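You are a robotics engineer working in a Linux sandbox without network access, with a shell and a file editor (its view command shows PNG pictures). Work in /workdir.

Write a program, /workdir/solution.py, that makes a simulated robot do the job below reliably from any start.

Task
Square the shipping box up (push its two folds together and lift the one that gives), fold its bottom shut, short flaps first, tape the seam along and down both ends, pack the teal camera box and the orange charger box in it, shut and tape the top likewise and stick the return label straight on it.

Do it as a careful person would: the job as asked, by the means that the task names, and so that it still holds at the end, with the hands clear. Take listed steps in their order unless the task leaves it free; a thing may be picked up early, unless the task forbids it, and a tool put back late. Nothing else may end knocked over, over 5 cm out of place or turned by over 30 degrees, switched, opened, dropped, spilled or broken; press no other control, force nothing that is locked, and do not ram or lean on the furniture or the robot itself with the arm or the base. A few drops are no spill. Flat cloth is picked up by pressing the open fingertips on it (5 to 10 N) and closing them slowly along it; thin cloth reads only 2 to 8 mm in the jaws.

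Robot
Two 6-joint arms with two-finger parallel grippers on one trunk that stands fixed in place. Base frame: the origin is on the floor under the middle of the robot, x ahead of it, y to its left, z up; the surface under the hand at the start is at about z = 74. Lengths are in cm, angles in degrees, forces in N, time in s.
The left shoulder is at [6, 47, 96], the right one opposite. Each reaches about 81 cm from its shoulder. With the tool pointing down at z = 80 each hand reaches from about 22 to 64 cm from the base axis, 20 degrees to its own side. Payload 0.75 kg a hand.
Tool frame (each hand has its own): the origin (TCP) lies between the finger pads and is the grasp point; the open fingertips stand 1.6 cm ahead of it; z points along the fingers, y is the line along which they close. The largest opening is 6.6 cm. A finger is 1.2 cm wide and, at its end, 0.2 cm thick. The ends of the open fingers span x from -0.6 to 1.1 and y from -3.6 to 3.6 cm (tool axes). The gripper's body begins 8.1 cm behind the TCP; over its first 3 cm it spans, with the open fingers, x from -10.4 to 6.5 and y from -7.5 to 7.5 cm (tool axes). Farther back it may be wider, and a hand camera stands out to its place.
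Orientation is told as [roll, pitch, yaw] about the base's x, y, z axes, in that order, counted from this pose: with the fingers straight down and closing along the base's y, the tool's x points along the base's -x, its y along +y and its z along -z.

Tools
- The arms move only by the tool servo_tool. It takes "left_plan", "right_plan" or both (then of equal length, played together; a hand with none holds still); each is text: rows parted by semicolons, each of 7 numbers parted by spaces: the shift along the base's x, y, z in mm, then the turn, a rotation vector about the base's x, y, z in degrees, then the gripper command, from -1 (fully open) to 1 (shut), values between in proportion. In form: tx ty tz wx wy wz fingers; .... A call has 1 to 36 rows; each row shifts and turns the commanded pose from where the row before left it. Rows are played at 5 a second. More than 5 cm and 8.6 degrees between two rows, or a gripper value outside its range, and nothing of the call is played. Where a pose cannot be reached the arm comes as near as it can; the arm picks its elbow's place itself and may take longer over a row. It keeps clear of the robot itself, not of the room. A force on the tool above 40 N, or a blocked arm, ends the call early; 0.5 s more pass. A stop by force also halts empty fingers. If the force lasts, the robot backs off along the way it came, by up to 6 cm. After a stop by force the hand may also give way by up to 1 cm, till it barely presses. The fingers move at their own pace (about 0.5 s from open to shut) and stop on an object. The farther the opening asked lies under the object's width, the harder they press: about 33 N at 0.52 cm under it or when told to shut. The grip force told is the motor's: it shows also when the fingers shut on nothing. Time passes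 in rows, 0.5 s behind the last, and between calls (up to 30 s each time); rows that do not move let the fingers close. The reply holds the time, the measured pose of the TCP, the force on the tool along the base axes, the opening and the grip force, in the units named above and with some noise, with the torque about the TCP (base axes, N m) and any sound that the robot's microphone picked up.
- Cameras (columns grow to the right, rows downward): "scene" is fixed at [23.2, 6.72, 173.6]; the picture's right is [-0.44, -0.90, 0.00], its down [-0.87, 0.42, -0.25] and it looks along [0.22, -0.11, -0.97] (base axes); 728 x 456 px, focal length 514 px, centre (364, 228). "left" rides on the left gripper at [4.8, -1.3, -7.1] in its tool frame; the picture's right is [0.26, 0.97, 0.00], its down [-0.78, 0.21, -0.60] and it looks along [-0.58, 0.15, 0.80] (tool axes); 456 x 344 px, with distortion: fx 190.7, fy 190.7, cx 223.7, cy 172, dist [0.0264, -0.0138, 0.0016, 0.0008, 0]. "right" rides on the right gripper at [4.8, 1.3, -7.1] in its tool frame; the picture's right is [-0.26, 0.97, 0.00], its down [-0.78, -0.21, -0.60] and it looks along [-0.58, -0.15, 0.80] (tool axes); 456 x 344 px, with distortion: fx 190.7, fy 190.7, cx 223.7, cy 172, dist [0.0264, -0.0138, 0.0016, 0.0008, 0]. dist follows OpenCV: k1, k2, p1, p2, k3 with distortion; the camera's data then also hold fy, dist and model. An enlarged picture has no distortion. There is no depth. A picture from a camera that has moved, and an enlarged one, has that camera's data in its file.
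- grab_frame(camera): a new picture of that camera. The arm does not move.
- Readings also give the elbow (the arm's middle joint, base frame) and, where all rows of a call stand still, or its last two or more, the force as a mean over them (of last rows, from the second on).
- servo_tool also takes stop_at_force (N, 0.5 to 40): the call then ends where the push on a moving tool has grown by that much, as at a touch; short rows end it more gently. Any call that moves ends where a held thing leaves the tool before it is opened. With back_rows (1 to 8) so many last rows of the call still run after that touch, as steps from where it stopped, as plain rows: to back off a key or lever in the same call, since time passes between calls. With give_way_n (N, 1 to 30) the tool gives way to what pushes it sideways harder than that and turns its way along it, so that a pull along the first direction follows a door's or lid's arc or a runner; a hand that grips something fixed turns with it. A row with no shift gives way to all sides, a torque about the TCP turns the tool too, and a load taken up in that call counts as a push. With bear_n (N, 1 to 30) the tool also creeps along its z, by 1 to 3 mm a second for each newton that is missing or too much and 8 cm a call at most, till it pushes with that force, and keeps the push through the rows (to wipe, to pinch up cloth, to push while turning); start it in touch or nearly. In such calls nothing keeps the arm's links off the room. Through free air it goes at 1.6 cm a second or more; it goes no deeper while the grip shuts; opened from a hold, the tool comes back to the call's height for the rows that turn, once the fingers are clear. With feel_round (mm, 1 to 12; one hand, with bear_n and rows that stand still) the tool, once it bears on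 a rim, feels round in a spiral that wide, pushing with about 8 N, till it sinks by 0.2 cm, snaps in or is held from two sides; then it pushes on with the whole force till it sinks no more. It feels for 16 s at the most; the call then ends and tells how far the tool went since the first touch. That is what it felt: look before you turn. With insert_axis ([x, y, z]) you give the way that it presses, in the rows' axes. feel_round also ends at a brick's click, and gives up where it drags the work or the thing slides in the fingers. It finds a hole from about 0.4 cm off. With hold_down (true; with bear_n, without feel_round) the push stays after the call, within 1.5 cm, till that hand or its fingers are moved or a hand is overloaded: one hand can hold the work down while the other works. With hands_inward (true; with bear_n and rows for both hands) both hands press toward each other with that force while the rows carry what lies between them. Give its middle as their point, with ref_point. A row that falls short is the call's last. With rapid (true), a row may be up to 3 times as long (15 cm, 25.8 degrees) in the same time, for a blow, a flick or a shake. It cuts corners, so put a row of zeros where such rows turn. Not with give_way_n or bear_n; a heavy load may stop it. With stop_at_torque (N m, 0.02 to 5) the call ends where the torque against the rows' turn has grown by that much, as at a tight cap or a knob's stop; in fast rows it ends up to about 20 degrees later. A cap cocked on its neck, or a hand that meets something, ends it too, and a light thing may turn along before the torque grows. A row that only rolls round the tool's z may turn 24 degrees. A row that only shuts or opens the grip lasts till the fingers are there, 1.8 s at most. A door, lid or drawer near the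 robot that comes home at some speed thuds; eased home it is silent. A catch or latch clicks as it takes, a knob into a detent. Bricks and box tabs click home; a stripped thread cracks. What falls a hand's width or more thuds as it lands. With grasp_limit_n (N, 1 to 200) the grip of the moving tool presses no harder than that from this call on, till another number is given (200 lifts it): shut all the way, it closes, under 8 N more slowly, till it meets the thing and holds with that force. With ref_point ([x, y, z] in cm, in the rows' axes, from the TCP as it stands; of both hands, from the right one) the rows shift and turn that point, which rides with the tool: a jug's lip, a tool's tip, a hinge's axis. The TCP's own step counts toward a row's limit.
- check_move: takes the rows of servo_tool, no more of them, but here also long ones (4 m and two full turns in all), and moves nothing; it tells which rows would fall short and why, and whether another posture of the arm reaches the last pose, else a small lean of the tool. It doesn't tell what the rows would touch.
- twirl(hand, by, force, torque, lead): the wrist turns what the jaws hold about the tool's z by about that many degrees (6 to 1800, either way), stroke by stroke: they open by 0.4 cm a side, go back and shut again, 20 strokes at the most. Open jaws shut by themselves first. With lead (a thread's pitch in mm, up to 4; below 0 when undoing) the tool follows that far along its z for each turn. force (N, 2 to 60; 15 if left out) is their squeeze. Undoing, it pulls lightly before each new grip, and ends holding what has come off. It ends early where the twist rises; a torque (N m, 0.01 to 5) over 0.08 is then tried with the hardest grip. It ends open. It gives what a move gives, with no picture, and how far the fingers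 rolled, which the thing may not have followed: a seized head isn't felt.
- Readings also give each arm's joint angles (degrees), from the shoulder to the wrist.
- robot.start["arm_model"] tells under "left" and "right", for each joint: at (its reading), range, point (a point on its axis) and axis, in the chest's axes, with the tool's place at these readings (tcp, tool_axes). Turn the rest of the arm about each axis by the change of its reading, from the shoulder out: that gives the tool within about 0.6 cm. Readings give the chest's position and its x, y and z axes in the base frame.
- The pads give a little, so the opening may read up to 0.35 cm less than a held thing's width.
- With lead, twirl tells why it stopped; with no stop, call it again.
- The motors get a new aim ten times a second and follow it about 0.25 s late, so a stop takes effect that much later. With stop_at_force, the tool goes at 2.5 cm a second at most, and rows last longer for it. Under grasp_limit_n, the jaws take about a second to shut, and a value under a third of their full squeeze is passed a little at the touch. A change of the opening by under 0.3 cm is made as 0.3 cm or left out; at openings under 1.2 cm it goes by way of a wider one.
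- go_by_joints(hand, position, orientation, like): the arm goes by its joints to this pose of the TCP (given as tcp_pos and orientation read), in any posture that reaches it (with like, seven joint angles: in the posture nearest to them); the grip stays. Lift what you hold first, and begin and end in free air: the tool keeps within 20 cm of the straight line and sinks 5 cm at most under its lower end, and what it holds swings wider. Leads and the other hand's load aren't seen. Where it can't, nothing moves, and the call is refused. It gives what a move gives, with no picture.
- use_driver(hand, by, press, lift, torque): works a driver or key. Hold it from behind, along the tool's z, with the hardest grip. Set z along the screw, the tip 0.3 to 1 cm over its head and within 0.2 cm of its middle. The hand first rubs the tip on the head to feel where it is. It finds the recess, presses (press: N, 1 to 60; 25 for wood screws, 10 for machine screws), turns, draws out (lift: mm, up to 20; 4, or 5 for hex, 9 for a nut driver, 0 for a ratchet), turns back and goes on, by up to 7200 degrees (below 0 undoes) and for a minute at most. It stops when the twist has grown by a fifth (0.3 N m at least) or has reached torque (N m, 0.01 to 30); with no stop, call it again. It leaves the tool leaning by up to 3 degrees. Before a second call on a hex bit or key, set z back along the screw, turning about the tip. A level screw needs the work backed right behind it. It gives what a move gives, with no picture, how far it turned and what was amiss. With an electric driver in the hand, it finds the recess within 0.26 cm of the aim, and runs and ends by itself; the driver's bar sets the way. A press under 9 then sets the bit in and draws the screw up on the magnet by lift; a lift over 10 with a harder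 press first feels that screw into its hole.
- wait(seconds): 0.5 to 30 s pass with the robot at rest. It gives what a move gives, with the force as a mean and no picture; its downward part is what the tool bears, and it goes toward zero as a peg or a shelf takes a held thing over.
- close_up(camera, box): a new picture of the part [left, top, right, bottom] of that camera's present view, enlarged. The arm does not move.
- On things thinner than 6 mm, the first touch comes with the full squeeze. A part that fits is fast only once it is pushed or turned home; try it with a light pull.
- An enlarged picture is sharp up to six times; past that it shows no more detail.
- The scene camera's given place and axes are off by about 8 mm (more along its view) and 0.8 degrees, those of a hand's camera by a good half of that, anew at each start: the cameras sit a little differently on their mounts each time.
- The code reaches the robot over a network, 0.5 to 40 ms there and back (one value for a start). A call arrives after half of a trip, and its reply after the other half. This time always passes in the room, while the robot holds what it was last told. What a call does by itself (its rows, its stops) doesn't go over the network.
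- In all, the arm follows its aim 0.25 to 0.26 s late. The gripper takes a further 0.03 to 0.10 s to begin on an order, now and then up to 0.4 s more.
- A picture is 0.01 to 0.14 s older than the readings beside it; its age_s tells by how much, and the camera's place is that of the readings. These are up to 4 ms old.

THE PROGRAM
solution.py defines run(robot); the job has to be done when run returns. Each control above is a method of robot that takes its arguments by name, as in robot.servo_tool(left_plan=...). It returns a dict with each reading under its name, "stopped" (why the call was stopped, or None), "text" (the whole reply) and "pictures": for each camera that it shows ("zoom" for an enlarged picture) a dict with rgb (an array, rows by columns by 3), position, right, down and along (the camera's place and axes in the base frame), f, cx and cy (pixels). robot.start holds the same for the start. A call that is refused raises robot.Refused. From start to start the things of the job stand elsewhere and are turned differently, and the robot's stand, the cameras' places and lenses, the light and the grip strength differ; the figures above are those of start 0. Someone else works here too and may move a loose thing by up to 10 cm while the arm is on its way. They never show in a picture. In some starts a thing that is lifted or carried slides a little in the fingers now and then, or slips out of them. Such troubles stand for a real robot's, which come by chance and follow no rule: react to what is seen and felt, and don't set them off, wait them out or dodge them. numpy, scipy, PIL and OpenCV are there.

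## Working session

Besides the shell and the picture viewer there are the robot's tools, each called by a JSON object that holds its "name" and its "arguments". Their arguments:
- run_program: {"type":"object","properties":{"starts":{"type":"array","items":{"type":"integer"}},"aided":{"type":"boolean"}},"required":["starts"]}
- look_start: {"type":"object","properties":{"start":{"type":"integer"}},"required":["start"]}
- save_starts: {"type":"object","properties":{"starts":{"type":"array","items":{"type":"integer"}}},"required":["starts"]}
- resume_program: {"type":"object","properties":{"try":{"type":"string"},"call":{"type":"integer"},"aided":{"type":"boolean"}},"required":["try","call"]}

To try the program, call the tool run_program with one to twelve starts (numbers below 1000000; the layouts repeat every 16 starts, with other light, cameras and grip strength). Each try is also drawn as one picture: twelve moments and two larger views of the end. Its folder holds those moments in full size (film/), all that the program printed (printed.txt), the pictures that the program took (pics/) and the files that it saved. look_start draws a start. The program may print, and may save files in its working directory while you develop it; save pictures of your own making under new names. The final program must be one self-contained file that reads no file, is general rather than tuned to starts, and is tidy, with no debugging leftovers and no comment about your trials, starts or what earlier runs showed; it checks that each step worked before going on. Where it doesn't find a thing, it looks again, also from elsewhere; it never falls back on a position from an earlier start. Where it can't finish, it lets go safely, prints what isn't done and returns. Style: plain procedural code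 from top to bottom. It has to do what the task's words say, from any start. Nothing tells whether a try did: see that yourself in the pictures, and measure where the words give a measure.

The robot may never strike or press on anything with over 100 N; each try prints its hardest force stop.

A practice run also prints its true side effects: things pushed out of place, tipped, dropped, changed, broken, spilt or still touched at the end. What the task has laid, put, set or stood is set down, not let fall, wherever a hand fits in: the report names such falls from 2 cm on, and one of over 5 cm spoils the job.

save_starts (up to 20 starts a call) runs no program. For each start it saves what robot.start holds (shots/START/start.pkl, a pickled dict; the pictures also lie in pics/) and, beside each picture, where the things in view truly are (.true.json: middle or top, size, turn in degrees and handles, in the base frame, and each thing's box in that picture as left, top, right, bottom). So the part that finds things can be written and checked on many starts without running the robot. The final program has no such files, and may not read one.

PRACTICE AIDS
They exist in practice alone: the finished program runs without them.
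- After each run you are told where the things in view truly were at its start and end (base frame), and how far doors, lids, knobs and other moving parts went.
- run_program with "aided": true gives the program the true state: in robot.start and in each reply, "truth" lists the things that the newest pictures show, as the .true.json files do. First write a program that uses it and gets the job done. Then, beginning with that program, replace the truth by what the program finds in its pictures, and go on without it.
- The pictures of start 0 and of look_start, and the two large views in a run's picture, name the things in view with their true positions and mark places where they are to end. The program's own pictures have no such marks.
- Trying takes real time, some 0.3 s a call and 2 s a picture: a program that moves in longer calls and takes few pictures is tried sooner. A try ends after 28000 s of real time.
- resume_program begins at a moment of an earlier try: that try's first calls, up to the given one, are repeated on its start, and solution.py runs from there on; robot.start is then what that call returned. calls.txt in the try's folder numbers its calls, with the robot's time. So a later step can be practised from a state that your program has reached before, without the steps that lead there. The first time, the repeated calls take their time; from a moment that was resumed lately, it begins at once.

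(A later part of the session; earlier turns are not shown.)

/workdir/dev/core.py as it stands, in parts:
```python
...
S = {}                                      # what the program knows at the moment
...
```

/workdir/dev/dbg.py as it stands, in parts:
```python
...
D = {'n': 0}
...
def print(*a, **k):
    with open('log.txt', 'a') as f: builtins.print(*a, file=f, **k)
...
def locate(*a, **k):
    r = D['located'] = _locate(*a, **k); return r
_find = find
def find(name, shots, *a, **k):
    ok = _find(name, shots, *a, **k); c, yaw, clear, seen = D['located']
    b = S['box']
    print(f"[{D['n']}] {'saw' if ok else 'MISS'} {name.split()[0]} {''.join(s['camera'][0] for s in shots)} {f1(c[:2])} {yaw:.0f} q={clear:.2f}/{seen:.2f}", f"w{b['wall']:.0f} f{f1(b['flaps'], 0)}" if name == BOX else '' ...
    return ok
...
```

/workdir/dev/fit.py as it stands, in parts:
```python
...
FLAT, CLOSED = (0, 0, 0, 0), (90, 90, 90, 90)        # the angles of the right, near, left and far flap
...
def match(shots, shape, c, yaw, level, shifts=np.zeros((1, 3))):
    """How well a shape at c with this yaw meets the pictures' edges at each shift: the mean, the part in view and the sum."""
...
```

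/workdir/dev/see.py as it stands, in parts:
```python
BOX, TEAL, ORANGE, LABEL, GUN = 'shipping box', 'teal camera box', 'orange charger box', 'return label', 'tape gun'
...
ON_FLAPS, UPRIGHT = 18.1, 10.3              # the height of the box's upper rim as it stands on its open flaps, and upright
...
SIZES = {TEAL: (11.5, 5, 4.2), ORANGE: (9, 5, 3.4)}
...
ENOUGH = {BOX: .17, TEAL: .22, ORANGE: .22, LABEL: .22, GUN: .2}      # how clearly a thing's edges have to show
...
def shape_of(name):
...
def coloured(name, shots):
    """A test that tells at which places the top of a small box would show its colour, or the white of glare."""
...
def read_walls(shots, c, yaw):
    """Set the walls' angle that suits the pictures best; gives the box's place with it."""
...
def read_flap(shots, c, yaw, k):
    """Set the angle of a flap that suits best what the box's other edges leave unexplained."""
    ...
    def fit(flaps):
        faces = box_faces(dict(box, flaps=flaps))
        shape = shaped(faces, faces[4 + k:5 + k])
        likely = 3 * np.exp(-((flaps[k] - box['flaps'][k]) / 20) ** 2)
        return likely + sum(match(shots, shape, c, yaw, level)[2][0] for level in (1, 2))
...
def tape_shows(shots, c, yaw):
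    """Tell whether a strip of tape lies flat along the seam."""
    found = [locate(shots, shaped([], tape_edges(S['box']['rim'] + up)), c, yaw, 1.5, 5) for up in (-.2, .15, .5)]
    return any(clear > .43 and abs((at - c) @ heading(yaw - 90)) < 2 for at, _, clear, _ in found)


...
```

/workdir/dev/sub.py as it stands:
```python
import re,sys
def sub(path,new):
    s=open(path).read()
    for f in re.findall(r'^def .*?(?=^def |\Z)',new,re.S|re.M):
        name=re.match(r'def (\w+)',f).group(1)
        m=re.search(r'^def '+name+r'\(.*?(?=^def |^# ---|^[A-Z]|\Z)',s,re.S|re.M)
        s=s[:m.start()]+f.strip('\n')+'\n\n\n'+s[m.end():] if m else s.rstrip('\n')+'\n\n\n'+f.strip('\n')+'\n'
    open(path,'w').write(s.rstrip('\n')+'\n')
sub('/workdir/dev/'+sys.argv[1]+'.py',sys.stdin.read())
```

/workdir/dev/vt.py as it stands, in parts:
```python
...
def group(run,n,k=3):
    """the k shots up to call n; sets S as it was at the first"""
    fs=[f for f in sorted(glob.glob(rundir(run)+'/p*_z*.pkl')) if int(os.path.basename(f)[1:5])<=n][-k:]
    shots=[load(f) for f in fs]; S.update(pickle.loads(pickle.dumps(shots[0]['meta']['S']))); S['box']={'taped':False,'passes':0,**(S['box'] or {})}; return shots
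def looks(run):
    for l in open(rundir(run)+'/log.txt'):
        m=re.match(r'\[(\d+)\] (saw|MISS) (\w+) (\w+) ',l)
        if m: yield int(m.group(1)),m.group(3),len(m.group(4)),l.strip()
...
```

```bash
cd /workdir && grep -H "label_on_box" runs/1{16,17,18,19,20,21}_*/log.txt | cut -c6-80 | awk '{print $1,$3,$4}' | sed 's/\/log.txt//' | tr '\n' ';'; echo; grep -H -B1 -E "MISS shipping" runs/1{16,17,18,19,20}_*/log.txt | grep -E "MISS" | cut -c6-190 | head -20; grep -H -E "saw shipping.*q=0.(1|2[0-2])" runs/1{16,17,18,19,20}_*/log.txt | grep -v "f90 90 90 90" | cut -c6-190
```

```text
116_start5:[943] 0.0 q=0.56;117_start24:[1055] None q=0.26;117_start24:[1120] None q=0.26;118_start26:[688] 0.0 q=0.53;118_start28:[754] None q=0.21;118_start31:[794] 0.0 q=0.57;119_start20:[787] 0.0 q=0.55;119_start23:[776] 0.0 q=0.58;119_start32:[777] 0.0 q=0.55;119_start40:[806] 1.73652229662909 q=0.55;119_start41:[831] 1.73652229662909 q=0.51;119_start44:[773] 0.0 q=0.50;120_start18:[842] 0.0 q=0.53;120_start27:[793] 0.0 q=0.59;120_start30:[723] 0.0 q=0.51;120_start42:[973] 0.0 q=0.52;121_start17:[848] 1.73652229662909 q=0.54;121_start21:[747] 0.0 q=0.55;121_start29:[815] 0.0 q=0.50;121_start7:[793] 0.0 q=0.54;
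116_start13/log.txt:[417] MISS shipping sr 36.7 7.7 180 q=0.11/0.72 w88 f90 90 90 90 | T c=41.7 -9.0 91.6 yaw=-1 tilt=111 bF=25 bK=90 bL=122 tF=-1 tK=10 tL=1 tR=1 wK=92 wL=88 wR=88
116_start13/log.txt:[418] MISS shipping srl 36.7 7.6 180 q=0.09/0.52 w88 f90 90 90 90 | T c=41.7 -9.0 91.6 yaw=-1 tilt=111 bF=25 bK=90 bL=122 bR=94 tF=-1 tK=10 tL=1 tR=1 wK=92 wL=88
116_start13/log.txt:[421] MISS shipping srlsr 40.9 7.7 180 q=0.11/0.59 w88 f90 90 90 90 | T c=41.7 -9.0 91.6 yaw=-1 tilt=111 bF=25 bK=90 bL=122 tF=-1 tK=10 tL=1 tR=1 wK=92 wL=88 wR=88
116_start13/log.txt:[428] MISS shipping srlsrsr 34.4 13.5 270 q=0.09/0.45 w88 f90 90 90 90 | T c=41.7 -9.0 91.6 yaw=-2 tilt=111 bF=25 bK=90 bL=122 tF=-1 tK=10 tL=1 wK=92 wL=88
116_start25/log.txt:[397] MISS shipping sr 43.5 16.2 141 q=0.13/0.69 w88 f90 90 90 90 | T c=34.1 1.2 89.9 yaw=-42 tilt=102 bF=28 bK=90 bL=103 bR=91 tK=12 tR=0 wK=92 wL=88 wR=88
116_start25/log.txt:[398] MISS shipping srl 43.5 16.2 142 q=0.12/0.52 w88 f90 90 90 90 | T c=34.1 1.2 89.8 yaw=-42 tilt=102 bF=28 bK=90 bL=103 bR=91 tK=12 wK=92 wL=88
116_start25/log.txt:[401] MISS shipping srlsr 43.5 16.2 142 q=0.12/0.59 w88 f90 90 90 90 | T c=34.0 1.2 89.8 yaw=-42 tilt=102 bF=28 bK=90 bL=103 bR=91 tK=12 tR=0 wK=92 wL=88 wR=88
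116_start25/log.txt:[406] MISS shipping srlsrsr 43.6 16.3 141 q=0.11/0.59 w88 f90 90 90 90 | T c=34.0 1.2 89.7 yaw=-42 tilt=101 bF=28 bK=90 bL=103 bR=91 tK=13 wK=92 wL=88 wR=88
117_start1/log.txt:[426] MISS shipping s 42.7 -13.3 180 q=0.17/0.71 w88 f90 90 90 90 | T c=43.6 -14.8 87.1 yaw=4 tilt=90 bF=14 bK=78 bL=91 bR=91 tF=1 tK=3 tL=-0 wK=92 wL=88 wR=88
117_start13/log.txt:[410] MISS shipping s 42.0 -14.8 188 q=0.16/0.66 w88 f90 90 90 90 | T c=42.5 -15.1 87.2 yaw=7 tilt=90 bF=14 bK=81 bL=91 bR=96 tF=1 tK=4 tL=1 wK=92 wL=88 wR=88
117_start13/log.txt:[437] MISS shipping s 40.2 -5.3 195 q=0.17/0.76 w88 f90 90 90 90 | T c=41.3 -7.9 87.2 yaw=13 tilt=90 bF=14 bK=79 bL=92 bR=95 tF=1 tK=3 tL=1 wK=92 wL=88 wR=88
117_start25/log.txt:[503] MISS shipping s 36.9 7.1 159 q=0.11/0.61 w88 f90 90 90 90 | T c=33.6 -0.4 88.3 yaw=-27 tilt=95 bF=13 bK=84 bL=89 bR=94 tF=1 tK=10 wK=90 wL=90 wR=90
117_start6/log.txt:[410] MISS shipping s 40.0 -8.6 185 q=0.16/0.70 w88 f90 90 90 90 | T c=40.7 -14.4 87.1 yaw=4 tilt=90 bF=14 bK=77 bL=90 bR=91 tK=2 wK=91 wL=89 wR=89
119_start44/log.txt:[400] MISS shipping s 41.2 -12.2 175 q=0.26/0.55 w88 f90 90 90 90 | T c=41.2 -20.5 87.1 yaw=-6 tilt=90 bF=90 bK=84 bL=90 bR=90 tF=7 tK=5 wK=89 wL=91 wR=91
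120_start42/log.txt:[206] MISS shipping slr 38.6 -16.5 95 q=0.09/0.85 w38 f0 0 -84 0 | T c=46.7 -5.9 74.2 yaw=-88 tilt=0 bK=-80 tK=-1 wK=159 wR=21
120_start42/log.txt:[386] MISS shipping s 41.0 -12.8 175 q=0.28/0.54 w88 f90 90 90 90 | T c=41.0 -20.5 87.0 yaw=-4 tilt=89 bF=90 bK=87 bL=91 bR=92 tF=11 tK=2 wK=89 wL=91 wR=91
120_start42/log.txt:[210] saw shipping slrslr 47.5 -5.9 94 q=0.18/0.90 w7 f0 0 -84 0 | T c=46.7 -5.9 74.2 yaw=-88 tilt=0 bK=-80 tK=-1 wK=159 wR=21
```

```bash
cd /workdir && python3 dev/sub.py see <<'E'
def find(name, shots, reach, turns, flaps=None):
    """Look for a thing in these pictures, near where it should be; tells whether it shows clearly.

    With flaps, the angles of the box's walls and of these of its flaps are read, too."""
    before, fits = S['box'], []
    skewed = () if flaps is None or before['taped'] else {None: (5, 20, 40, 80), ON_FLAPS: (65, 115), UPRIGHT: ()}[before['rim']]
    for wall in (before['wall'], *skewed):
        S['box'] = dict(before, wall=wall)
        c, yaw, clear, seen = locate(shots, shape_of(name), *S['at'][name], reach, turns, coloured(name, shots) if name in SIZES else None)
        if flaps is not None:
            for _ in range(2):
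                c, yaw, *_ = locate(shots, shape_of(name), read_walls(shots, c, yaw), yaw, 1, 4)
            S['box']['taped'] = min(before['flaps'][::2]) > 20 and tape_shows(shots, c, yaw)
            for k in flaps:
                if S['box']['taped']:
                    S['box']['flaps'] = CLOSED
                elif k % 2 == 0 or max(S['box']['flaps'][::2]) < 35:
                    read_flap(shots, c, yaw, k)
            c, yaw, clear, seen = locate(shots, shape_of(name), c, yaw, 1, 2)
        fits.append((clear * (seen * len(shots) > .5), (c, yaw), S['box']))
        if fits[-1][0] > ENOUGH[name] + .06:
            break
    clear, place, box = max(fits, key=lambda fit: fit[0])
    if clear < ENOUGH[name]:
        S['box'] = before
        return False
    S['at'][name], S['box'] = place, box
    S['found'].add(name)
    return True
E
grep -n "^def " dev/see.py | tr '\n' ' '; cat > /tmp/b.py <<'E'
exec(open('/workdir/dev/vt.py').read())
for n,k in ((206,3),(210,6)):
    shots=group('120_start42',n,k)
    t=time.time(); print(find(BOX,shots,11.5,25,(2,)),S['at'][BOX],S['box'],match(shots,shape_of(BOX),*S['at'][BOX],2)[0],time.time()-t)
E
python3 /tmp/b.py; python3 - <<'E'
s=open('/workdir/dev/dbg.py').read()
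a="    ok = _find(name, shots, *a, **k); c, yaw, clear, seen = D['located']\n"
assert a in s
s=s.replace(a,a+"    if ok: c, yaw = S['at'][name]; clear, seen = (x[0] for x in match(shots, shape_of(name), c, yaw, 2)[:2])\n")
open('/workdir/dev/dbg.py','w').write(s)
E
python3 build.py dev/all.py; ./d 3 8 | sed 's/\[0\] tape [01][^g]*grip 30//g' | cut -c1-400
```

```text
14:def shape_of(name): 23:def frame(name=BOX): 29:def middle_of(name): 36:def apart(points, name): 46:def table_shade(shot): 54:def coloured(name, shots): 67:def read_walls(shots, c, yaw): 78:def read_flap(shots, c, yaw, k): 93:def tape_shows(shots, c, yaw): 99:def find(name, shots, reach, turns, flaps=None): 130:def views(point, radius, cameras, free): 143:def see(name, cameras=('scene',), free=(), reach=11.5, turns=25, flaps=None): 155:def is_sealed(): 159:def see_box(free=HANDS): 165:def see_item(name): 169:def see_gun(): 176:def still_there(name, *cameras): 189:def follow(name, *cameras): 197:def span_inside(name): 209:def is_packed(name): 218:def label_waits(): 228:def label_on_box(): 239:def table_edge(shots, c, out): 249:def survey(): True (array([46.61, -6.38, 73.95]), np.float64(91.2137173462519)) {'taped': False, 'passes': 0, 'rim': None, 'wall': np.float64(22.0), 'flaps': (0, 0, -81, 0)} [0.31] 8.808244228363037
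True (array([46.71, -6.28, 73.95]), np.float64(91.21590948943228)) {'taped': False, 'passes': 0, 'rim': None, 'wall': np.float64(22.0), 'flaps': (0, 0, -81, 0)} [0.3] 17.146127223968506

 3 t=1133      slide_flat/ push_folds: L table 0.2 
 8 t=1204      slide_flat/ slide_flat/ crack_walls: R body 17.4; push_folds: L table 0.2 
```

{"name": "run_program", "arguments": {"starts": [24,25,31,48,36,28], "aided": true}}

```text
start 24: the program ran to its end; ended at 1732 s after 882 calls; force stops 0; side effects: none; picture: runs/122_start24/film.png
truly, at the start (base frame, cm): shipping box middle [41.5, -21.5, 74.2], turned -90.0 degrees; teal camera box middle [39.5, 7.5, 76.1], turned -90.0 degrees; shipping box inside top [37.0, -21.5, 82.3], turned -90.0 degrees; orange charger box middle [31.6, 2.5, 75.7], turned -109.0 degrees; return label middle [53.9, 7.5, 81.5], turned -90.0 degrees; shipping box back wall middle [41.5, -37.5, 75.1], turned to 178.0 degrees (shut 90.0, open 0.0); shipping box back top flap middle [50.6, -37.5, 75.1], turned to 0.0 degrees (shut 90.0, open 0.0); shipping box back bottom flap middle [32.4, -37.5, 75.1], turned to 0.0 degrees (shut 90.0, open 0.0); label feeder middle [56.5, 7.5, 77.7], turned -90.0 degrees; red tape gun middle [44.5, -60.5, 76.9], turned 10.0 degrees; shipping box left bottom flap middle [32.8, -18.5, 74.8], turned to 0.0 degrees (shut 90.0, open 0.0); shipping box front top flap middle [50.6, -21.5, 74.2], turned to 0.0 degrees (shut 90.0, open 0.0); shipping box left wall middle [41.5, -18.5, 74.8], turned to 2.0 degrees (shut 90.0, open 0.0); shipping box left top flap middle [50.2, -18.5, 74.8], turned to 0.0 degrees (shut 90.0, open 0.0); shipping box front bottom flap middle [32.4, -21.5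, 74.2], turned to 0.0 degrees (shut 90.0, open 0.0); shipping box leaflet middle [73.5, -25.5, 87.3], turned -90.0 degrees
truly, at the end (base frame, cm): shipping box middle [43.5, -18.9, 79.2], turned 175.0 degrees; teal camera box middle [38.8, -11.2, 76.8], turned -95.0 degrees; shipping box inside top [44.3, -10.8, 74.8], turned 175.0 degrees; orange charger box middle [45.6, -11.4, 76.2], turned -96.0 degrees; return label middle [44.7, -13.5, 84.5], turned -120.0 degrees; shipping box front top flap middle [43.9, -14.8, 84.3], turned to 90.2 degrees (shut 90.0, open 0.0); shipping box right top flap middle [37.5, -10.2, 83.9], turned to 89.9 degrees (shut 90.0, open 0.0); shipping box left top flap middle [51.7, -11.3, 83.9], turned to 90.1 degrees (shut 90.0, open 0.0); shipping box back top flap middle [45.2, -6.7, 84.3], turned to 90.1 degrees (shut 90.0, open 0.0); shipping box right wall middle [33.5, -9.7, 79.2], turned to 91.8 degrees (shut 90.0, open 0.0); shipping box front bottom flap middle [43.9, -14.8, 74.2], turned to 90.0 degrees (shut 90.0, open 0.0); shipping box left wall middle [55.7, -11.8, 79.2], turned to 91.8 degrees (shut 90.0, open 0.0)
truly, parts that move: shipping box back wall turns from 90 (shut) to 0 (open) degrees: 178 at the start, 45 to 178 on the way, 88.2 at the end; shipping box back top flap turns from 90 (shut) to 0 (open) degrees: 0 at the start, -34.3 to 90.3 on the way, 90.1 at the end; shipping box back bottom flap turns from 90 (shut) to 0 (open) degrees: 0 at the start, -151.1 to 90.3 on the way, 90 at the end; shipping box left bottom flap turns from 90 (shut) to 0 (open) degrees: 0 at the start, -0.9 to 144.9 on the way, 89.7 at the end; shipping box front top flap turns from 90 (shut) to 0 (open) degrees: 0 at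 the start, -34.2 to 90.3 on the way, 90.2 at the end; shipping box left wall turns from 90 (shut) to 0 (open) degrees: 2 at the start, 2 to 135 on the way, 91.8 at the end; shipping box left top flap turns from 90 (shut) to 0 (open) degrees: 0 at the start, -0.1 to 148.5 on the way, 90.1 at the end; shipping box front bottom flap turns from 90 (shut) to 0 (open) degrees: 0 at the start, -0.6 to 90.4 on the way, 90 at the end

start 25: the program ran to its end; ended at 537 s after 370 calls; force stops 0; side effects: none; picture: runs/122_start25/film.png
truly, at the start (base frame, cm): shipping box middle [36.7, -11.5, 74.2], turned -85.0 degrees; teal camera box middle [40.5, 18.5, 76.1], turned -85.0 degrees; shipping box inside top [32.2, -11.9, 82.3], turned -85.0 degrees; orange charger box middle [29.1, 12.0, 75.7], turned 62.0 degrees; return label middle [50.8, 15.1, 81.5], turned -116.0 degrees; shipping box left wall middle [36.4, -8.5, 74.8], turned to 2.0 degrees (shut 90.0, open 0.0); shipping box left bottom flap middle [27.7, -9.3, 74.8], turned to 0.0 degrees (shut 90.0, open 0.0); shipping box front bottom flap middle [27.6, -12.3, 74.2], turned to 0.0 degrees (shut 90.0, open 0.0); shipping box left top flap middle [45.1, -7.8, 74.8], turned to 0.0 degrees (shut 90.0, open 0.0); shipping box front top flap middle [45.8, -10.7, 74.2], turned to 0.0 degrees (shut 90.0, open 0.0); shipping box back wall middle [38.1, -27.4, 75.1], turned to 178.0 degrees (shut 90.0, open 0.0); shipping box back bottom flap middle [29.0, -28.2, 75.1], turned to 0.0 degrees (shut 90.0, open 0.0); label feeder middle [53.1, 14.0, 77.7], turned -116.0 degrees; shipping box back top flap middle [47.2, -26.6, 75.1], turned to 0.0 degrees (shut 90.0, open 0.0); shipping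 box leaflet middle [65.9, -16.7, 87.3], turned -90.0 degrees; red tape gun middle [44.9, -47.2, 76.9], turned 1.0 degrees
truly, at the end (base frame, cm): shipping box middle [42.1, -11.6, 74.2], turned -90.0 degrees; teal camera box middle [36.8, 27.8, 76.1], turned -90.0 degrees; shipping box inside top [37.6, -11.6, 82.3], turned -90.0 degrees; orange charger box middle [44.5, 31.2, 75.7], turned -90.0 degrees; return label middle [50.8, 15.1, 81.5], turned -116.0 degrees
truly, parts that move: shipping box left wall turns from 90 (shut) to 0 (open) degrees: 2 at the start, 2 to 2 on the way, 2 at the end; shipping box left bottom flap turns from 90 (shut) to 0 (open) degrees: 0 at the start, 0 to 0 on the way, 0 at the end; shipping box front bottom flap turns from 90 (shut) to 0 (open) degrees: 0 at the start, 0 to 0.1 on the way, 0.1 at the end; shipping box left top flap turns from 90 (shut) to 0 (open) degrees: 0 at the start, 0 to 0.3 on the way, 0.1 at the end; shipping box front top flap turns from 90 (shut) to 0 (open) degrees: 0 at the start, 0 to 0.2 on the way, 0.1 at the end; shipping box back wall turns from 90 (shut) to 0 (open) degrees: 178 at the start, 178 to 178 on the way, 178 at the end; shipping box back bottom flap turns from 90 (shut) to 0 (open) degrees: 0 at the start, -148.6 to 0.4 on the way, -75.5 at the end; shipping box back top flap turns from 90 (shut) to 0 (open) degrees: 0 at the start, -2.5 to 0 on the way, -0.8 at the end

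start 31: the program ran to its end; ended at 1554 s after 779 calls; force stops 0; side effects: none; picture: runs/122_start31/film.png
truly, at the start (base frame, cm): shipping box middle [39.2, -9.6, 74.2], turned -105.0 degrees; teal camera box middle [40.7, 11.2, 76.1], turned -122.0 degrees; shipping box inside top [34.9, -8.4, 82.3], turned -105.0 degrees; orange charger box middle [31.2, 20.5, 75.7], turned -86.0 degrees; return label middle [51.7, 19.3, 81.5], turned -84.0 degrees; shipping box left bottom flap middle [31.6, -4.4, 74.8], turned to 0.0 degrees (shut 90.0, open 0.0); shipping box front bottom flap middle [30.4, -7.2, 74.2], turned to 0.0 degrees (shut 90.0, open 0.0); shipping box left wall middle [40.0, -6.7, 74.8], turned to 2.0 degrees (shut 90.0, open 0.0); shipping box back bottom flap middle [26.2, -22.6, 75.1], turned to 0.0 degrees (shut 90.0, open 0.0); shipping box back wall middle [35.0, -25.0, 75.1], turned to 178.0 degrees (shut 90.0, open 0.0); shipping box left top flap middle [48.4, -9.0, 74.8], turned to 0.0 degrees (shut 90.0, open 0.0); shipping box front top flap middle [48.0, -12.0, 74.2], turned to 0.0 degrees (shut 90.0, open 0.0); shipping box back top flap middle [43.8, -27.4, 75.1], turned to 0.0 degrees (shut 90.0, open 0.0); label feeder middle [54.3, 19.6, 77.7], turned -84.0 degrees; shipping box leaflet middle [74.2, -9.4, 87.3], turned -87.0 degrees
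truly, at the end (base frame, cm): shipping box middle [41.7, -19.4, 79.2], turned 173.0 degrees; teal camera box middle [37.1, -11.8, 76.8], turned -98.0 degrees; shipping box inside top [42.7, -11.2, 74.8], turned 173.0 degrees; orange charger box middle [43.8, -12.0, 76.2], turned -96.0 degrees; return label middle [42.1, -15.3, 84.5], turned -96.0 degrees; shipping box front top flap middle [42.2, -15.3, 84.3], turned to 90.2 degrees (shut 90.0, open 0.0); shipping box right top flap middle [35.8, -10.5, 83.9], turned to 89.9 degrees (shut 90.0, open 0.0); shipping box left top flap middle [49.9, -12.1, 83.9], turned to 90.8 degrees (shut 90.0, open 0.0); shipping box back top flap middle [43.5, -7.2, 84.3], turned to 90.0 degrees (shut 90.0, open 0.0); shipping box right wall middle [31.7, -9.9, 79.2], turned to 91.0 degrees (shut 90.0, open 0.0); red tape gun middle [45.5, -48.4, 76.9], turned 30.0 degrees; shipping box front bottom flap middle [42.2, -15.3, 74.2], turned to 90.0 degrees (shut 90.0, open 0.0); shipping box left wall middle [53.9, -12.6, 79.2], turned to 91.0 degrees (shut 90.0, open 0.0); shipping box back wall middle [44.0, -3.2, 79.2], turned to 89.0 degrees (shut 90.0, open 0.0)
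truly, parts that move: shipping box left bottom flap turns from 90 (shut) to 0 (open) degrees: 0 at the start, -1 to 140.7 on the way, 89.7 at the end; shipping box front bottom flap turns from 90 (shut) to 0 (open) degrees: 0 at the start, -2.3 to 90.3 on the way, 90 at the end; shipping box left wall turns from 90 (shut) to 0 (open) degrees: 2 at the start, 2 to 133.3 on the way, 91 at the end; shipping box back bottom flap turns from 90 (shut) to 0 (open) degrees: 0 at the start, -147.7 to 90.3 on the way, 90 at the end; shipping box back wall turns from 90 (shut) to 0 (open) degrees: 178 at the start, 46.7 to 178 on the way, 89 at the end; shipping box left top flap turns from 90 (shut) to 0 (open) degrees: 0 at the start, -0.3 to 149.7 on the way, 90.8 at the end; shipping box front top flap turns from 90 (shut) to 0 (open) degrees: 0 at the start, -35.1 to 90.4 on the way, 90.2 at the end; shipping box back top flap turns from 90 (shut) to 0 (open) degrees: 0 at the start, -33.9 to 90.3 on the way, 90 at the end

start 48: the program ran to its end; ended at 1559 s after 796 calls; force stops 0; side effects: none; picture: runs/122_start48/film.png
truly, at the start (base frame, cm): teal camera box middle [43.1, 11.0, 76.1], turned -116.0 degrees; shipping box inside top [37.0, -11.5, 82.3], turned -90.0 degrees; orange charger box middle [31.7, 22.7, 75.7], turned 161.0 degrees; return label middle [53.9, 17.5, 81.5], turned -90.0 degrees; shipping box left bottom flap middle [32.8, -8.5, 74.8], turned to 0.0 degrees (shut 90.0, open 0.0); shipping box front bottom flap middle [32.4, -11.5, 74.2], turned to 0.0 degrees (shut 90.0, open 0.0); shipping box left wall middle [41.5, -8.5, 74.8], turned to 2.0 degrees (shut 90.0, open 0.0); shipping box left top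 flap middle [50.2, -8.5, 74.8], turned to 0.0 degrees (shut 90.0, open 0.0); shipping box back bottom flap middle [32.4, -27.5, 75.1], turned to 0.0 degrees (shut 90.0, open 0.0); shipping box front top flap middle [50.6, -11.5, 74.2], turned to 0.0 degrees (shut 90.0, open 0.0); shipping box back wall middle [41.5, -27.5, 75.1], turned to 178.0 degrees (shut 90.0, open 0.0); shipping box back top flap middle [50.6, -27.5, 75.1], turned to 0.0 degrees (shut 90.0, open 0.0); label feeder middle [56.5, 17.5, 77.7], turned -90.0 degrees; shipping box leaflet middle [73.5, -15.5, 87.3], turned -90.0 degrees
truly, at the end (base frame, cm): shipping box middle [41.8, -19.7, 79.2], turned 173.0 degrees; teal camera box middle [36.8, -11.9, 76.8], turned -98.0 degrees; shipping box inside top [42.8, -11.6, 74.8], turned 173.0 degrees; orange charger box middle [43.5, -12.4, 76.2], turned 84.0 degrees; return label middle [42.2, -15.6, 84.5], turned -97.0 degrees; shipping box front top flap middle [42.3, -15.7, 84.3], turned to 90.2 degrees (shut 90.0, open 0.0); shipping box right top flap middle [35.8, -10.7, 83.9], turned to 89.9 degrees (shut 90.0, open 0.0); shipping box left top flap middle [50.0, -12.5, 83.8], turned to 91.4 degrees (shut 90.0, open 0.0); shipping box back top flap middle [43.5, -7.5, 84.3], turned to 90.0 degrees (shut 90.0, open 0.0); shipping box right wall middle [31.8, -10.2, 79.2], turned to 90.6 degrees (shut 90.0, open 0.0); shipping box front bottom flap middle [42.3, -15.7, 74.2], turned to 90.0 degrees (shut 90.0, open 0.0); red tape gun middle [45.5, -50.4, 76.9], turned 10.0 degrees; shipping box left wall middle [54.0, -13.0, 79.2], turned to 90.6 degrees (shut 90.0, open 0.0); shipping box back wall middle [44.0, -3.5, 79.2], turned to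 89.4 degrees (shut 90.0, open 0.0)
truly, parts that move: shipping box left bottom flap turns from 90 (shut) to 0 (open) degrees: 0 at the start, -0.9 to 141.3 on the way, 89.7 at the end; shipping box front bottom flap turns from 90 (shut) to 0 (open) degrees: 0 at the start, -3 to 90.4 on the way, 90 at the end; shipping box left wall turns from 90 (shut) to 0 (open) degrees: 2 at the start, 2 to 132.7 on the way, 90.6 at the end; shipping box left top flap turns from 90 (shut) to 0 (open) degrees: 0 at the start, -0.3 to 150.6 on the way, 91.4 at the end; shipping box back bottom flap turns from 90 (shut) to 0 (open) degrees: 0 at the start, -152.2 to 90.4 on the way, 90 at the end; shipping box front top flap turns from 90 (shut) to 0 (open) degrees: 0 at the start, -33.9 to 90.4 on the way, 90.2 at the end; shipping box back wall turns from 90 (shut) to 0 (open) degrees: 178 at the start, 47.3 to 178 on the way, 89.4 at the end; shipping box back top flap turns from 90 (shut) to 0 (open) degrees: 0 at the start, -34 to 90.3 on the way, 90 at the end

start 36: the program ran to its end; ended at 1514 s after 750 calls; force stops 0; side effects: none; picture: runs/122_start36/film.png
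truly, at the start (base frame, cm): shipping box middle [43.7, -8.9, 74.2], turned -76.0 degrees; teal camera box middle [43.5, 23.1, 76.1], turned -25.0 degrees; shipping box inside top [39.4, -10.0, 82.3], turned -76.0 degrees; orange charger box middle [36.5, 12.0, 75.7], turned 94.0 degrees; return label middle [58.2, 16.6, 81.5], turned -87.0 degrees; shipping box left bottom flap middle [34.5, -8.1, 74.8], turned to 0.0 degrees (shut 90.0, open 0.0); shipping box front bottom flap middle [34.8, -11.1, 74.2], turned to 0.0 degrees (shut 90.0, open 0.0); shipping box left wall middle [43.0, -6.0, 74.8], turned to 2.0 degrees (shut 90.0, open 0.0); shipping box back bottom flap middle [38.7, -26.6, 75.1], turned to 0.0 degrees (shut 90.0, open 0.0); shipping box left top flap middle [51.5, -3.9, 74.8], turned to 0.0 degrees (shut 90.0, open 0.0); shipping box back wall middle [47.5, -24.4, 75.1], turned to 178.0 degrees (shut 90.0, open 0.0); shipping box front top flap middle [52.6, -6.7, 74.2], turned to 0.0 degrees (shut 90.0, open 0.0); shipping box back top flap middle [56.4, -22.3, 75.1], turned to 0.0 degrees (shut 90.0, open 0.0); label feeder middle [60.8, 16.8, 77.7], turned -87.0 degrees
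truly, at the end (base frame, cm): shipping box middle [41.7, -19.5, 79.2], turned 173.0 degrees; teal camera box middle [37.3, -11.9, 76.8], turned -96.0 degrees; shipping box inside top [42.6, -11.4, 74.8], turned 173.0 degrees; orange charger box middle [43.6, -12.4, 76.2], turned 84.0 degrees; return label middle [43.0, -15.7, 84.5], turned -96.0 degrees; shipping box front top flap middle [42.2, -15.4, 84.3], turned to 90.2 degrees (shut 90.0, open 0.0); shipping box right top flap middle [35.8, -10.6, 83.9], turned to 89.9 degrees (shut 90.0, open 0.0); shipping box left top flap middle [49.9, -12.1, 83.9], turned to 89.9 degrees (shut 90.0, open 0.0); shipping box back top flap middle [43.5, -7.3, 84.3], turned to 90.0 degrees (shut 90.0, open 0.0); shipping box right wall middle [31.7, -10.0, 79.2], turned to 91.3 degrees (shut 90.0, open 0.0); shipping box front bottom flap middle [42.2, -15.4, 74.2], turned to 90.0 degrees (shut 90.0, open 0.0); shipping box left wall middle [53.9, -12.7, 79.2], turned to 91.3 degrees (shut 90.0, open 0.0); red tape gun middle [46.7, -53.7, 76.9], turned 12.0 degrees
truly, parts that move: shipping box left bottom flap turns from 90 (shut) to 0 (open) degrees: 0 at the start, -0.2 to 145 on the way, 89.7 at the end; shipping box front bottom flap turns from 90 (shut) to 0 (open) degrees: 0 at the start, -2 to 90.3 on the way, 90 at the end; shipping box left wall turns from 90 (shut) to 0 (open) degrees: 2 at the start, 2 to 135 on the way, 91.3 at the end; shipping box back bottom flap turns from 90 (shut) to 0 (open) degrees: 0 at the start, -151.5 to 90.3 on the way, 90 at the end; shipping box left top flap turns from 90 (shut) to 0 (open) degrees: 0 at the start, -0.4 to 147.9 on the way, 89.9 at the end; shipping box back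 wall turns from 90 (shut) to 0 (open) degrees: 178 at the start, 45 to 178 on the way, 88.7 at the end; shipping box front top flap turns from 90 (shut) to 0 (open) degrees: 0 at the start, -33.5 to 90.3 on the way, 90.2 at the end; shipping box back top flap turns from 90 (shut) to 0 (open) degrees: 0 at the start, -32.1 to 90.3 on the way, 90 at the end

start 28: the program ran to its end; ended at 1533 s after 759 calls; force stops 0; side effects: none; picture: runs/122_start28/film.png
truly, at the start (base frame, cm): shipping box middle [42.8, -7.9, 74.2], turned -67.0 degrees; teal camera box middle [47.2, 17.7, 76.1], turned -53.0 degrees; shipping box inside top [38.7, -9.7, 82.3], turned -67.0 degrees; orange charger box middle [36.1, 14.1, 75.7], turned -79.0 degrees; return label middle [62.1, 20.9, 81.5], turned -83.0 degrees; shipping box left bottom flap middle [33.6, -8.6, 74.8], turned to 0.0 degrees (shut 90.0, open 0.0); shipping box front bottom flap middle [34.4, -11.5, 74.2], turned to 0.0 degrees (shut 90.0, open 0.0); shipping box left wall middle [41.6, -5.1, 74.8], turned to 2.0 degrees (shut 90.0, open 0.0); shipping box back bottom flap middle [40.7, -26.2, 75.1], turned to 0.0 degrees (shut 90.0, open 0.0); shipping box back wall middle [49.1, -22.6, 75.1], turned to 178.0 degrees (shut 90.0, open 0.0); shipping box left top flap middle [49.6, -1.7, 74.8], turned to 0.0 degrees (shut 90.0, open 0.0); shipping box front top flap middle [51.2, -4.3, 74.2], turned to 0.0 degrees (shut 90.0, open 0.0); shipping box back top flap middle [57.5, -18.9, 75.1], turned to 0.0 degrees (shut 90.0, open 0.0); label feeder middle [64.7, 21.2, 77.7], turned -83.0 degrees
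truly, at the end (base frame, cm): shipping box middle [43.2, -19.4, 79.2], turned 174.0 degrees; teal camera box middle [38.3, -11.7, 76.8], turned -96.0 degrees; shipping box inside top [44.1, -11.2, 74.8], turned 174.0 degrees; orange charger box middle [45.0, -11.9, 76.2], turned -96.0 degrees; return label middle [43.5, -15.4, 84.5], turned -97.0 degrees; shipping box front top flap middle [43.7, -15.3, 84.3], turned to 90.2 degrees (shut 90.0, open 0.0); shipping box right top flap middle [37.1, -10.6, 83.9], turned to 89.9 degrees (shut 90.0, open 0.0); shipping box left top flap middle [51.3, -11.9, 83.9], turned to 90.4 degrees (shut 90.0, open 0.0); shipping box back top flap middle [44.7, -7.2, 84.3], turned to 90.0 degrees (shut 90.0, open 0.0); shipping box right wall middle [33.1, -10.1, 79.2], turned to 90.8 degrees (shut 90.0, open 0.0); shipping box left wall middle [55.3, -12.4, 79.2], turned to 90.8 degrees (shut 90.0, open 0.0)
truly, parts that move: shipping box left bottom flap turns from 90 (shut) to 0 (open) degrees: 0 at the start, -1 to 140 on the way, 89.7 at the end; shipping box front bottom flap turns from 90 (shut) to 0 (open) degrees: 0 at the start, -2 to 90.4 on the way, 90 at the end; shipping box left wall turns from 90 (shut) to 0 (open) degrees: 2 at the start, 2 to 133.7 on the way, 90.8 at the end; shipping box back bottom flap turns from 90 (shut) to 0 (open) degrees: 0 at the start, -150.9 to 90.3 on the way, 90 at the end; shipping box back wall turns from 90 (shut) to 0 (open) degrees: 178 at the start, 46.3 to 178 on the way, 89.2 at the end; shipping box left top flap turns from 90 (shut) to 0 (open) degrees: 0 at the start, -0.3 to 149 on the way, 90.4 at the end; shipping box front top flap turns from 90 (shut) to 0 (open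) degrees: 0 at the start, -33.9 to 90.3 on the way, 90.2 at the end; shipping box back top flap turns from 90 (shut) to 0 (open) degrees: 0 at the start, -32.5 to 90.3 on the way, 90 at the end
```

```bash
cd /workdir && ./e 122 | cut -c1-220; grep -n -A40 "MARK put_label" runs/122_start24/log.txt | cut -c1-200;  grep -A60 "MARK loosen" runs/122_start25/log.txt | cut -c1-200
```

```text
== 122_start24 MARK end 881 t=1731
[76] still teal d=0.9 -2.9 q=0.29/0.92;Trouble: the teal camera box has been moved;[296] >> right hand out of reach, approached as far as the arm can: row 4 (row 4: the arm would meet the robot's body; short by 0.;[376] 
== 122_start25 MARK end 367 t=531
[249] >> right hand out of reach, approached as far as the arm can: row 5 (row 5: the arm would meet the robot's body; short by 1.;[260] >> right hand out of reach, approached as far as the arm can: row 1 (row 1: the arm
== 122_start28 MARK end 758 t=1531
[107] still d=0.4 -0.3 q=0.30/0.68;[441] tape 1 rrrrrrrrrrrrrrrrS grip 26;[663] >> heard: snap, rip, snap, rip @ tape/use_gun/tape_seam:1910;[693] tape 1 rrSrSrrrrrrrrrrrrrrrrSrS grip 26;[758] label_on_box 1.736522296629
== 122_start31 MARK end 778 t=1552
[467] tape 1 rrrrrrrrrrrrrrrrrS grip 33;[715] tape 1 rrrrrrrrrrrrrrrrrSrS grip 33;[778] label_on_box 0.0 q=0.57;
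== 122_start36 MARK end 749 t=1512
[439] tape 1 rrrrrrrrrrrrrrrrrrS grip 33;[685] tape 1 rrrrrrrrrrrrrrrrSrS grip 33;[749] label_on_box 0.0 q=0.56;
== 122_start48 MARK end 795 t=1558
[477] tape 1 rrrrrrrrrrrrrrrrS grip 31;[730] tape 1 rrrrrrrrrrrrrrrrSrS grip 31;[795] label_on_box 0.0 q=0.55;
81:MARK put_label 836 t=1617
82-[840] saw return sl 54.0 6.4 5 q=0.28/1.00  | T 54.9 8.2 81.5 yaw=-105.0 tilt=0
83-[841] label_waits True q=0.28
84-[857] label_waits False q=0.31
85-[877] saw shipping slr 43.5 -11.0 175 q=0.34/1.00 w88 f90 90 90 90 | T c=43.5 -18.9 79.2 yaw=175 tilt=90 bF=90 tF=90 tK=90 tL=90 tR=90 wL=92 wR=92
86-[881] label_on_box 25.069855629962433 q=0.55
87-The label lies askew by 25 degrees.
88-MARK end 881 t=1731
89-real 2136
MARK loosen_creases 102 t=175
  room 40.0 -11.5 90
  room 41.0 -10.5 90
[136] saw shipping sr 39.3 -11.2 97 q=0.30/0.77 w3 f0 0 3 0 | T c=39.5 -12.0 74.2 yaw=-84 tilt=0 wK=178 wL=2
[143] saw shipping slr 39.0 -11.1 97 q=0.31/0.90 w3 f0 0 -3 0 | T c=39.5 -11.9 74.2 yaw=-83 tilt=0 wK=178
[176] saw shipping sr 39.9 -11.0 93 q=0.28/0.77 w3 f0 0 -6 0 | T c=40.6 -11.7 74.2 yaw=-87 tilt=0 wK=178 wL=2
[207] saw shipping slr 41.3 -10.6 98 q=0.33/0.98 w3 f0 0 -75 0 | T c=41.7 -11.3 74.2 yaw=-83 tilt=0 bK=-76 tK=-1 wK=178
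MARK square_up 207 t=315
  room 39.8 -11.6 90
[241] saw shipping slr 40.6 -11.1 91 q=0.30/0.92 w3 f0 0 -75 0 | T c=41.0 -11.9 74.2 yaw=-90 tilt=0 bK=-76 tK=-1 wK=178
[249] >> right hand out of reach, approached as far as the arm can: row 5 (row 5: the arm would meet the robot's body; short by 1.4 cm and 0.0 degrees) @ crack_walls:1197
[260] >> right hand out of reach, approached as far as the arm can: row 1 (row 1: the arm would meet the robot's body; short by 0.3 cm and 0.0 degrees) @ crack_walls/touch:1198
Trouble: the hand met nothing
[275] saw shipping slr 40.6 -11.1 91 q=0.32/0.95 w3 f0 0 -75 0 | T c=41.0 -11.9 74.2 yaw=-90 tilt=0 bK=-76 tK=-1 wK=178
  room 40.1 -11.6 91
[283] >> right hand out of reach, approached as far as the arm can: row 5 (row 5: the arm would meet the robot's body; short by 0.8 cm and 0.0 degrees) @ crack_walls:1197
[295] >> right hand out of reach, approached as far as the arm can: row 1 (row 1: the arm would meet the robot's body; short by 0.3 cm and 0.0 degrees) @ crack_walls/touch:1198
Trouble: the hand met nothing
[300] >> right hand out of reach, approached as far as the arm can: row 11 (row 11: the arm can't take that pose from this posture; short by 1.2 cm and 0.0 deg @ let_go:409
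[309] saw shipping slr 40.6 -11.3 91 q=0.29/0.85 w3 f0 0 -75 0 | T c=41.0 -11.9 74.2 yaw=-90 tilt=0 bK=-76 tK=-1 wK=178
  room 39.6 -11.8 91
[317] >> right hand out of reach, approached as far as the arm can: row 5 (row 5: the arm would meet the robot's body; short by 1.8 cm and 0.0 degrees) @ crack_walls:1197
[320] >> right hand out of reach, approached as far as the arm can: row 1 (row 1: the arm would meet the robot's body; short by 0.3 cm and 0.0 degrees) @ crack_walls/touch:1198
[329] >> right hand out of reach, approached as far as the arm can: row 1 (row 1: the arm would meet the robot's body; short by 0.3 cm and 0.0 degrees) @ crack_walls/touch:1198
Trouble: the hand met nothing
[334] >> right hand out of reach, approached as far as the arm can: row 14 (row 14: the arm can't take that pose from this posture; short by 1.3 cm and 0.0 deg @ let_go:409
[343] saw shipping slr 40.6 -11.1 91 q=0.29/0.83 w3 f0 0 -75 0 | T c=41.0 -11.9 74.2 yaw=-90 tilt=0 bK=-76 tK=-1 wK=178
  room 40.1 -11.6 91
[351] >> right hand out of reach, approached as far as the arm can: row 5 (row 5: the arm would meet the robot's body; short by 1.2 cm and 0.0 degrees) @ crack_walls:1197
[360] >> right hand out of reach, approached as far as the arm can: row 1 (row 1: the arm would meet the robot's body; short by 0.3 cm and 0.0 degrees) @ crack_walls/touch:1198
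Trouble: the hand met nothing
GAVE UP square_up
MARK end 367 t=531
[368] >> right hand out of reach, approached as far as the arm can: row 6 (row 6: the arm would meet the robot's body; short by 1.1 cm and 0.0 degrees) @ let_go:409
real 514
```

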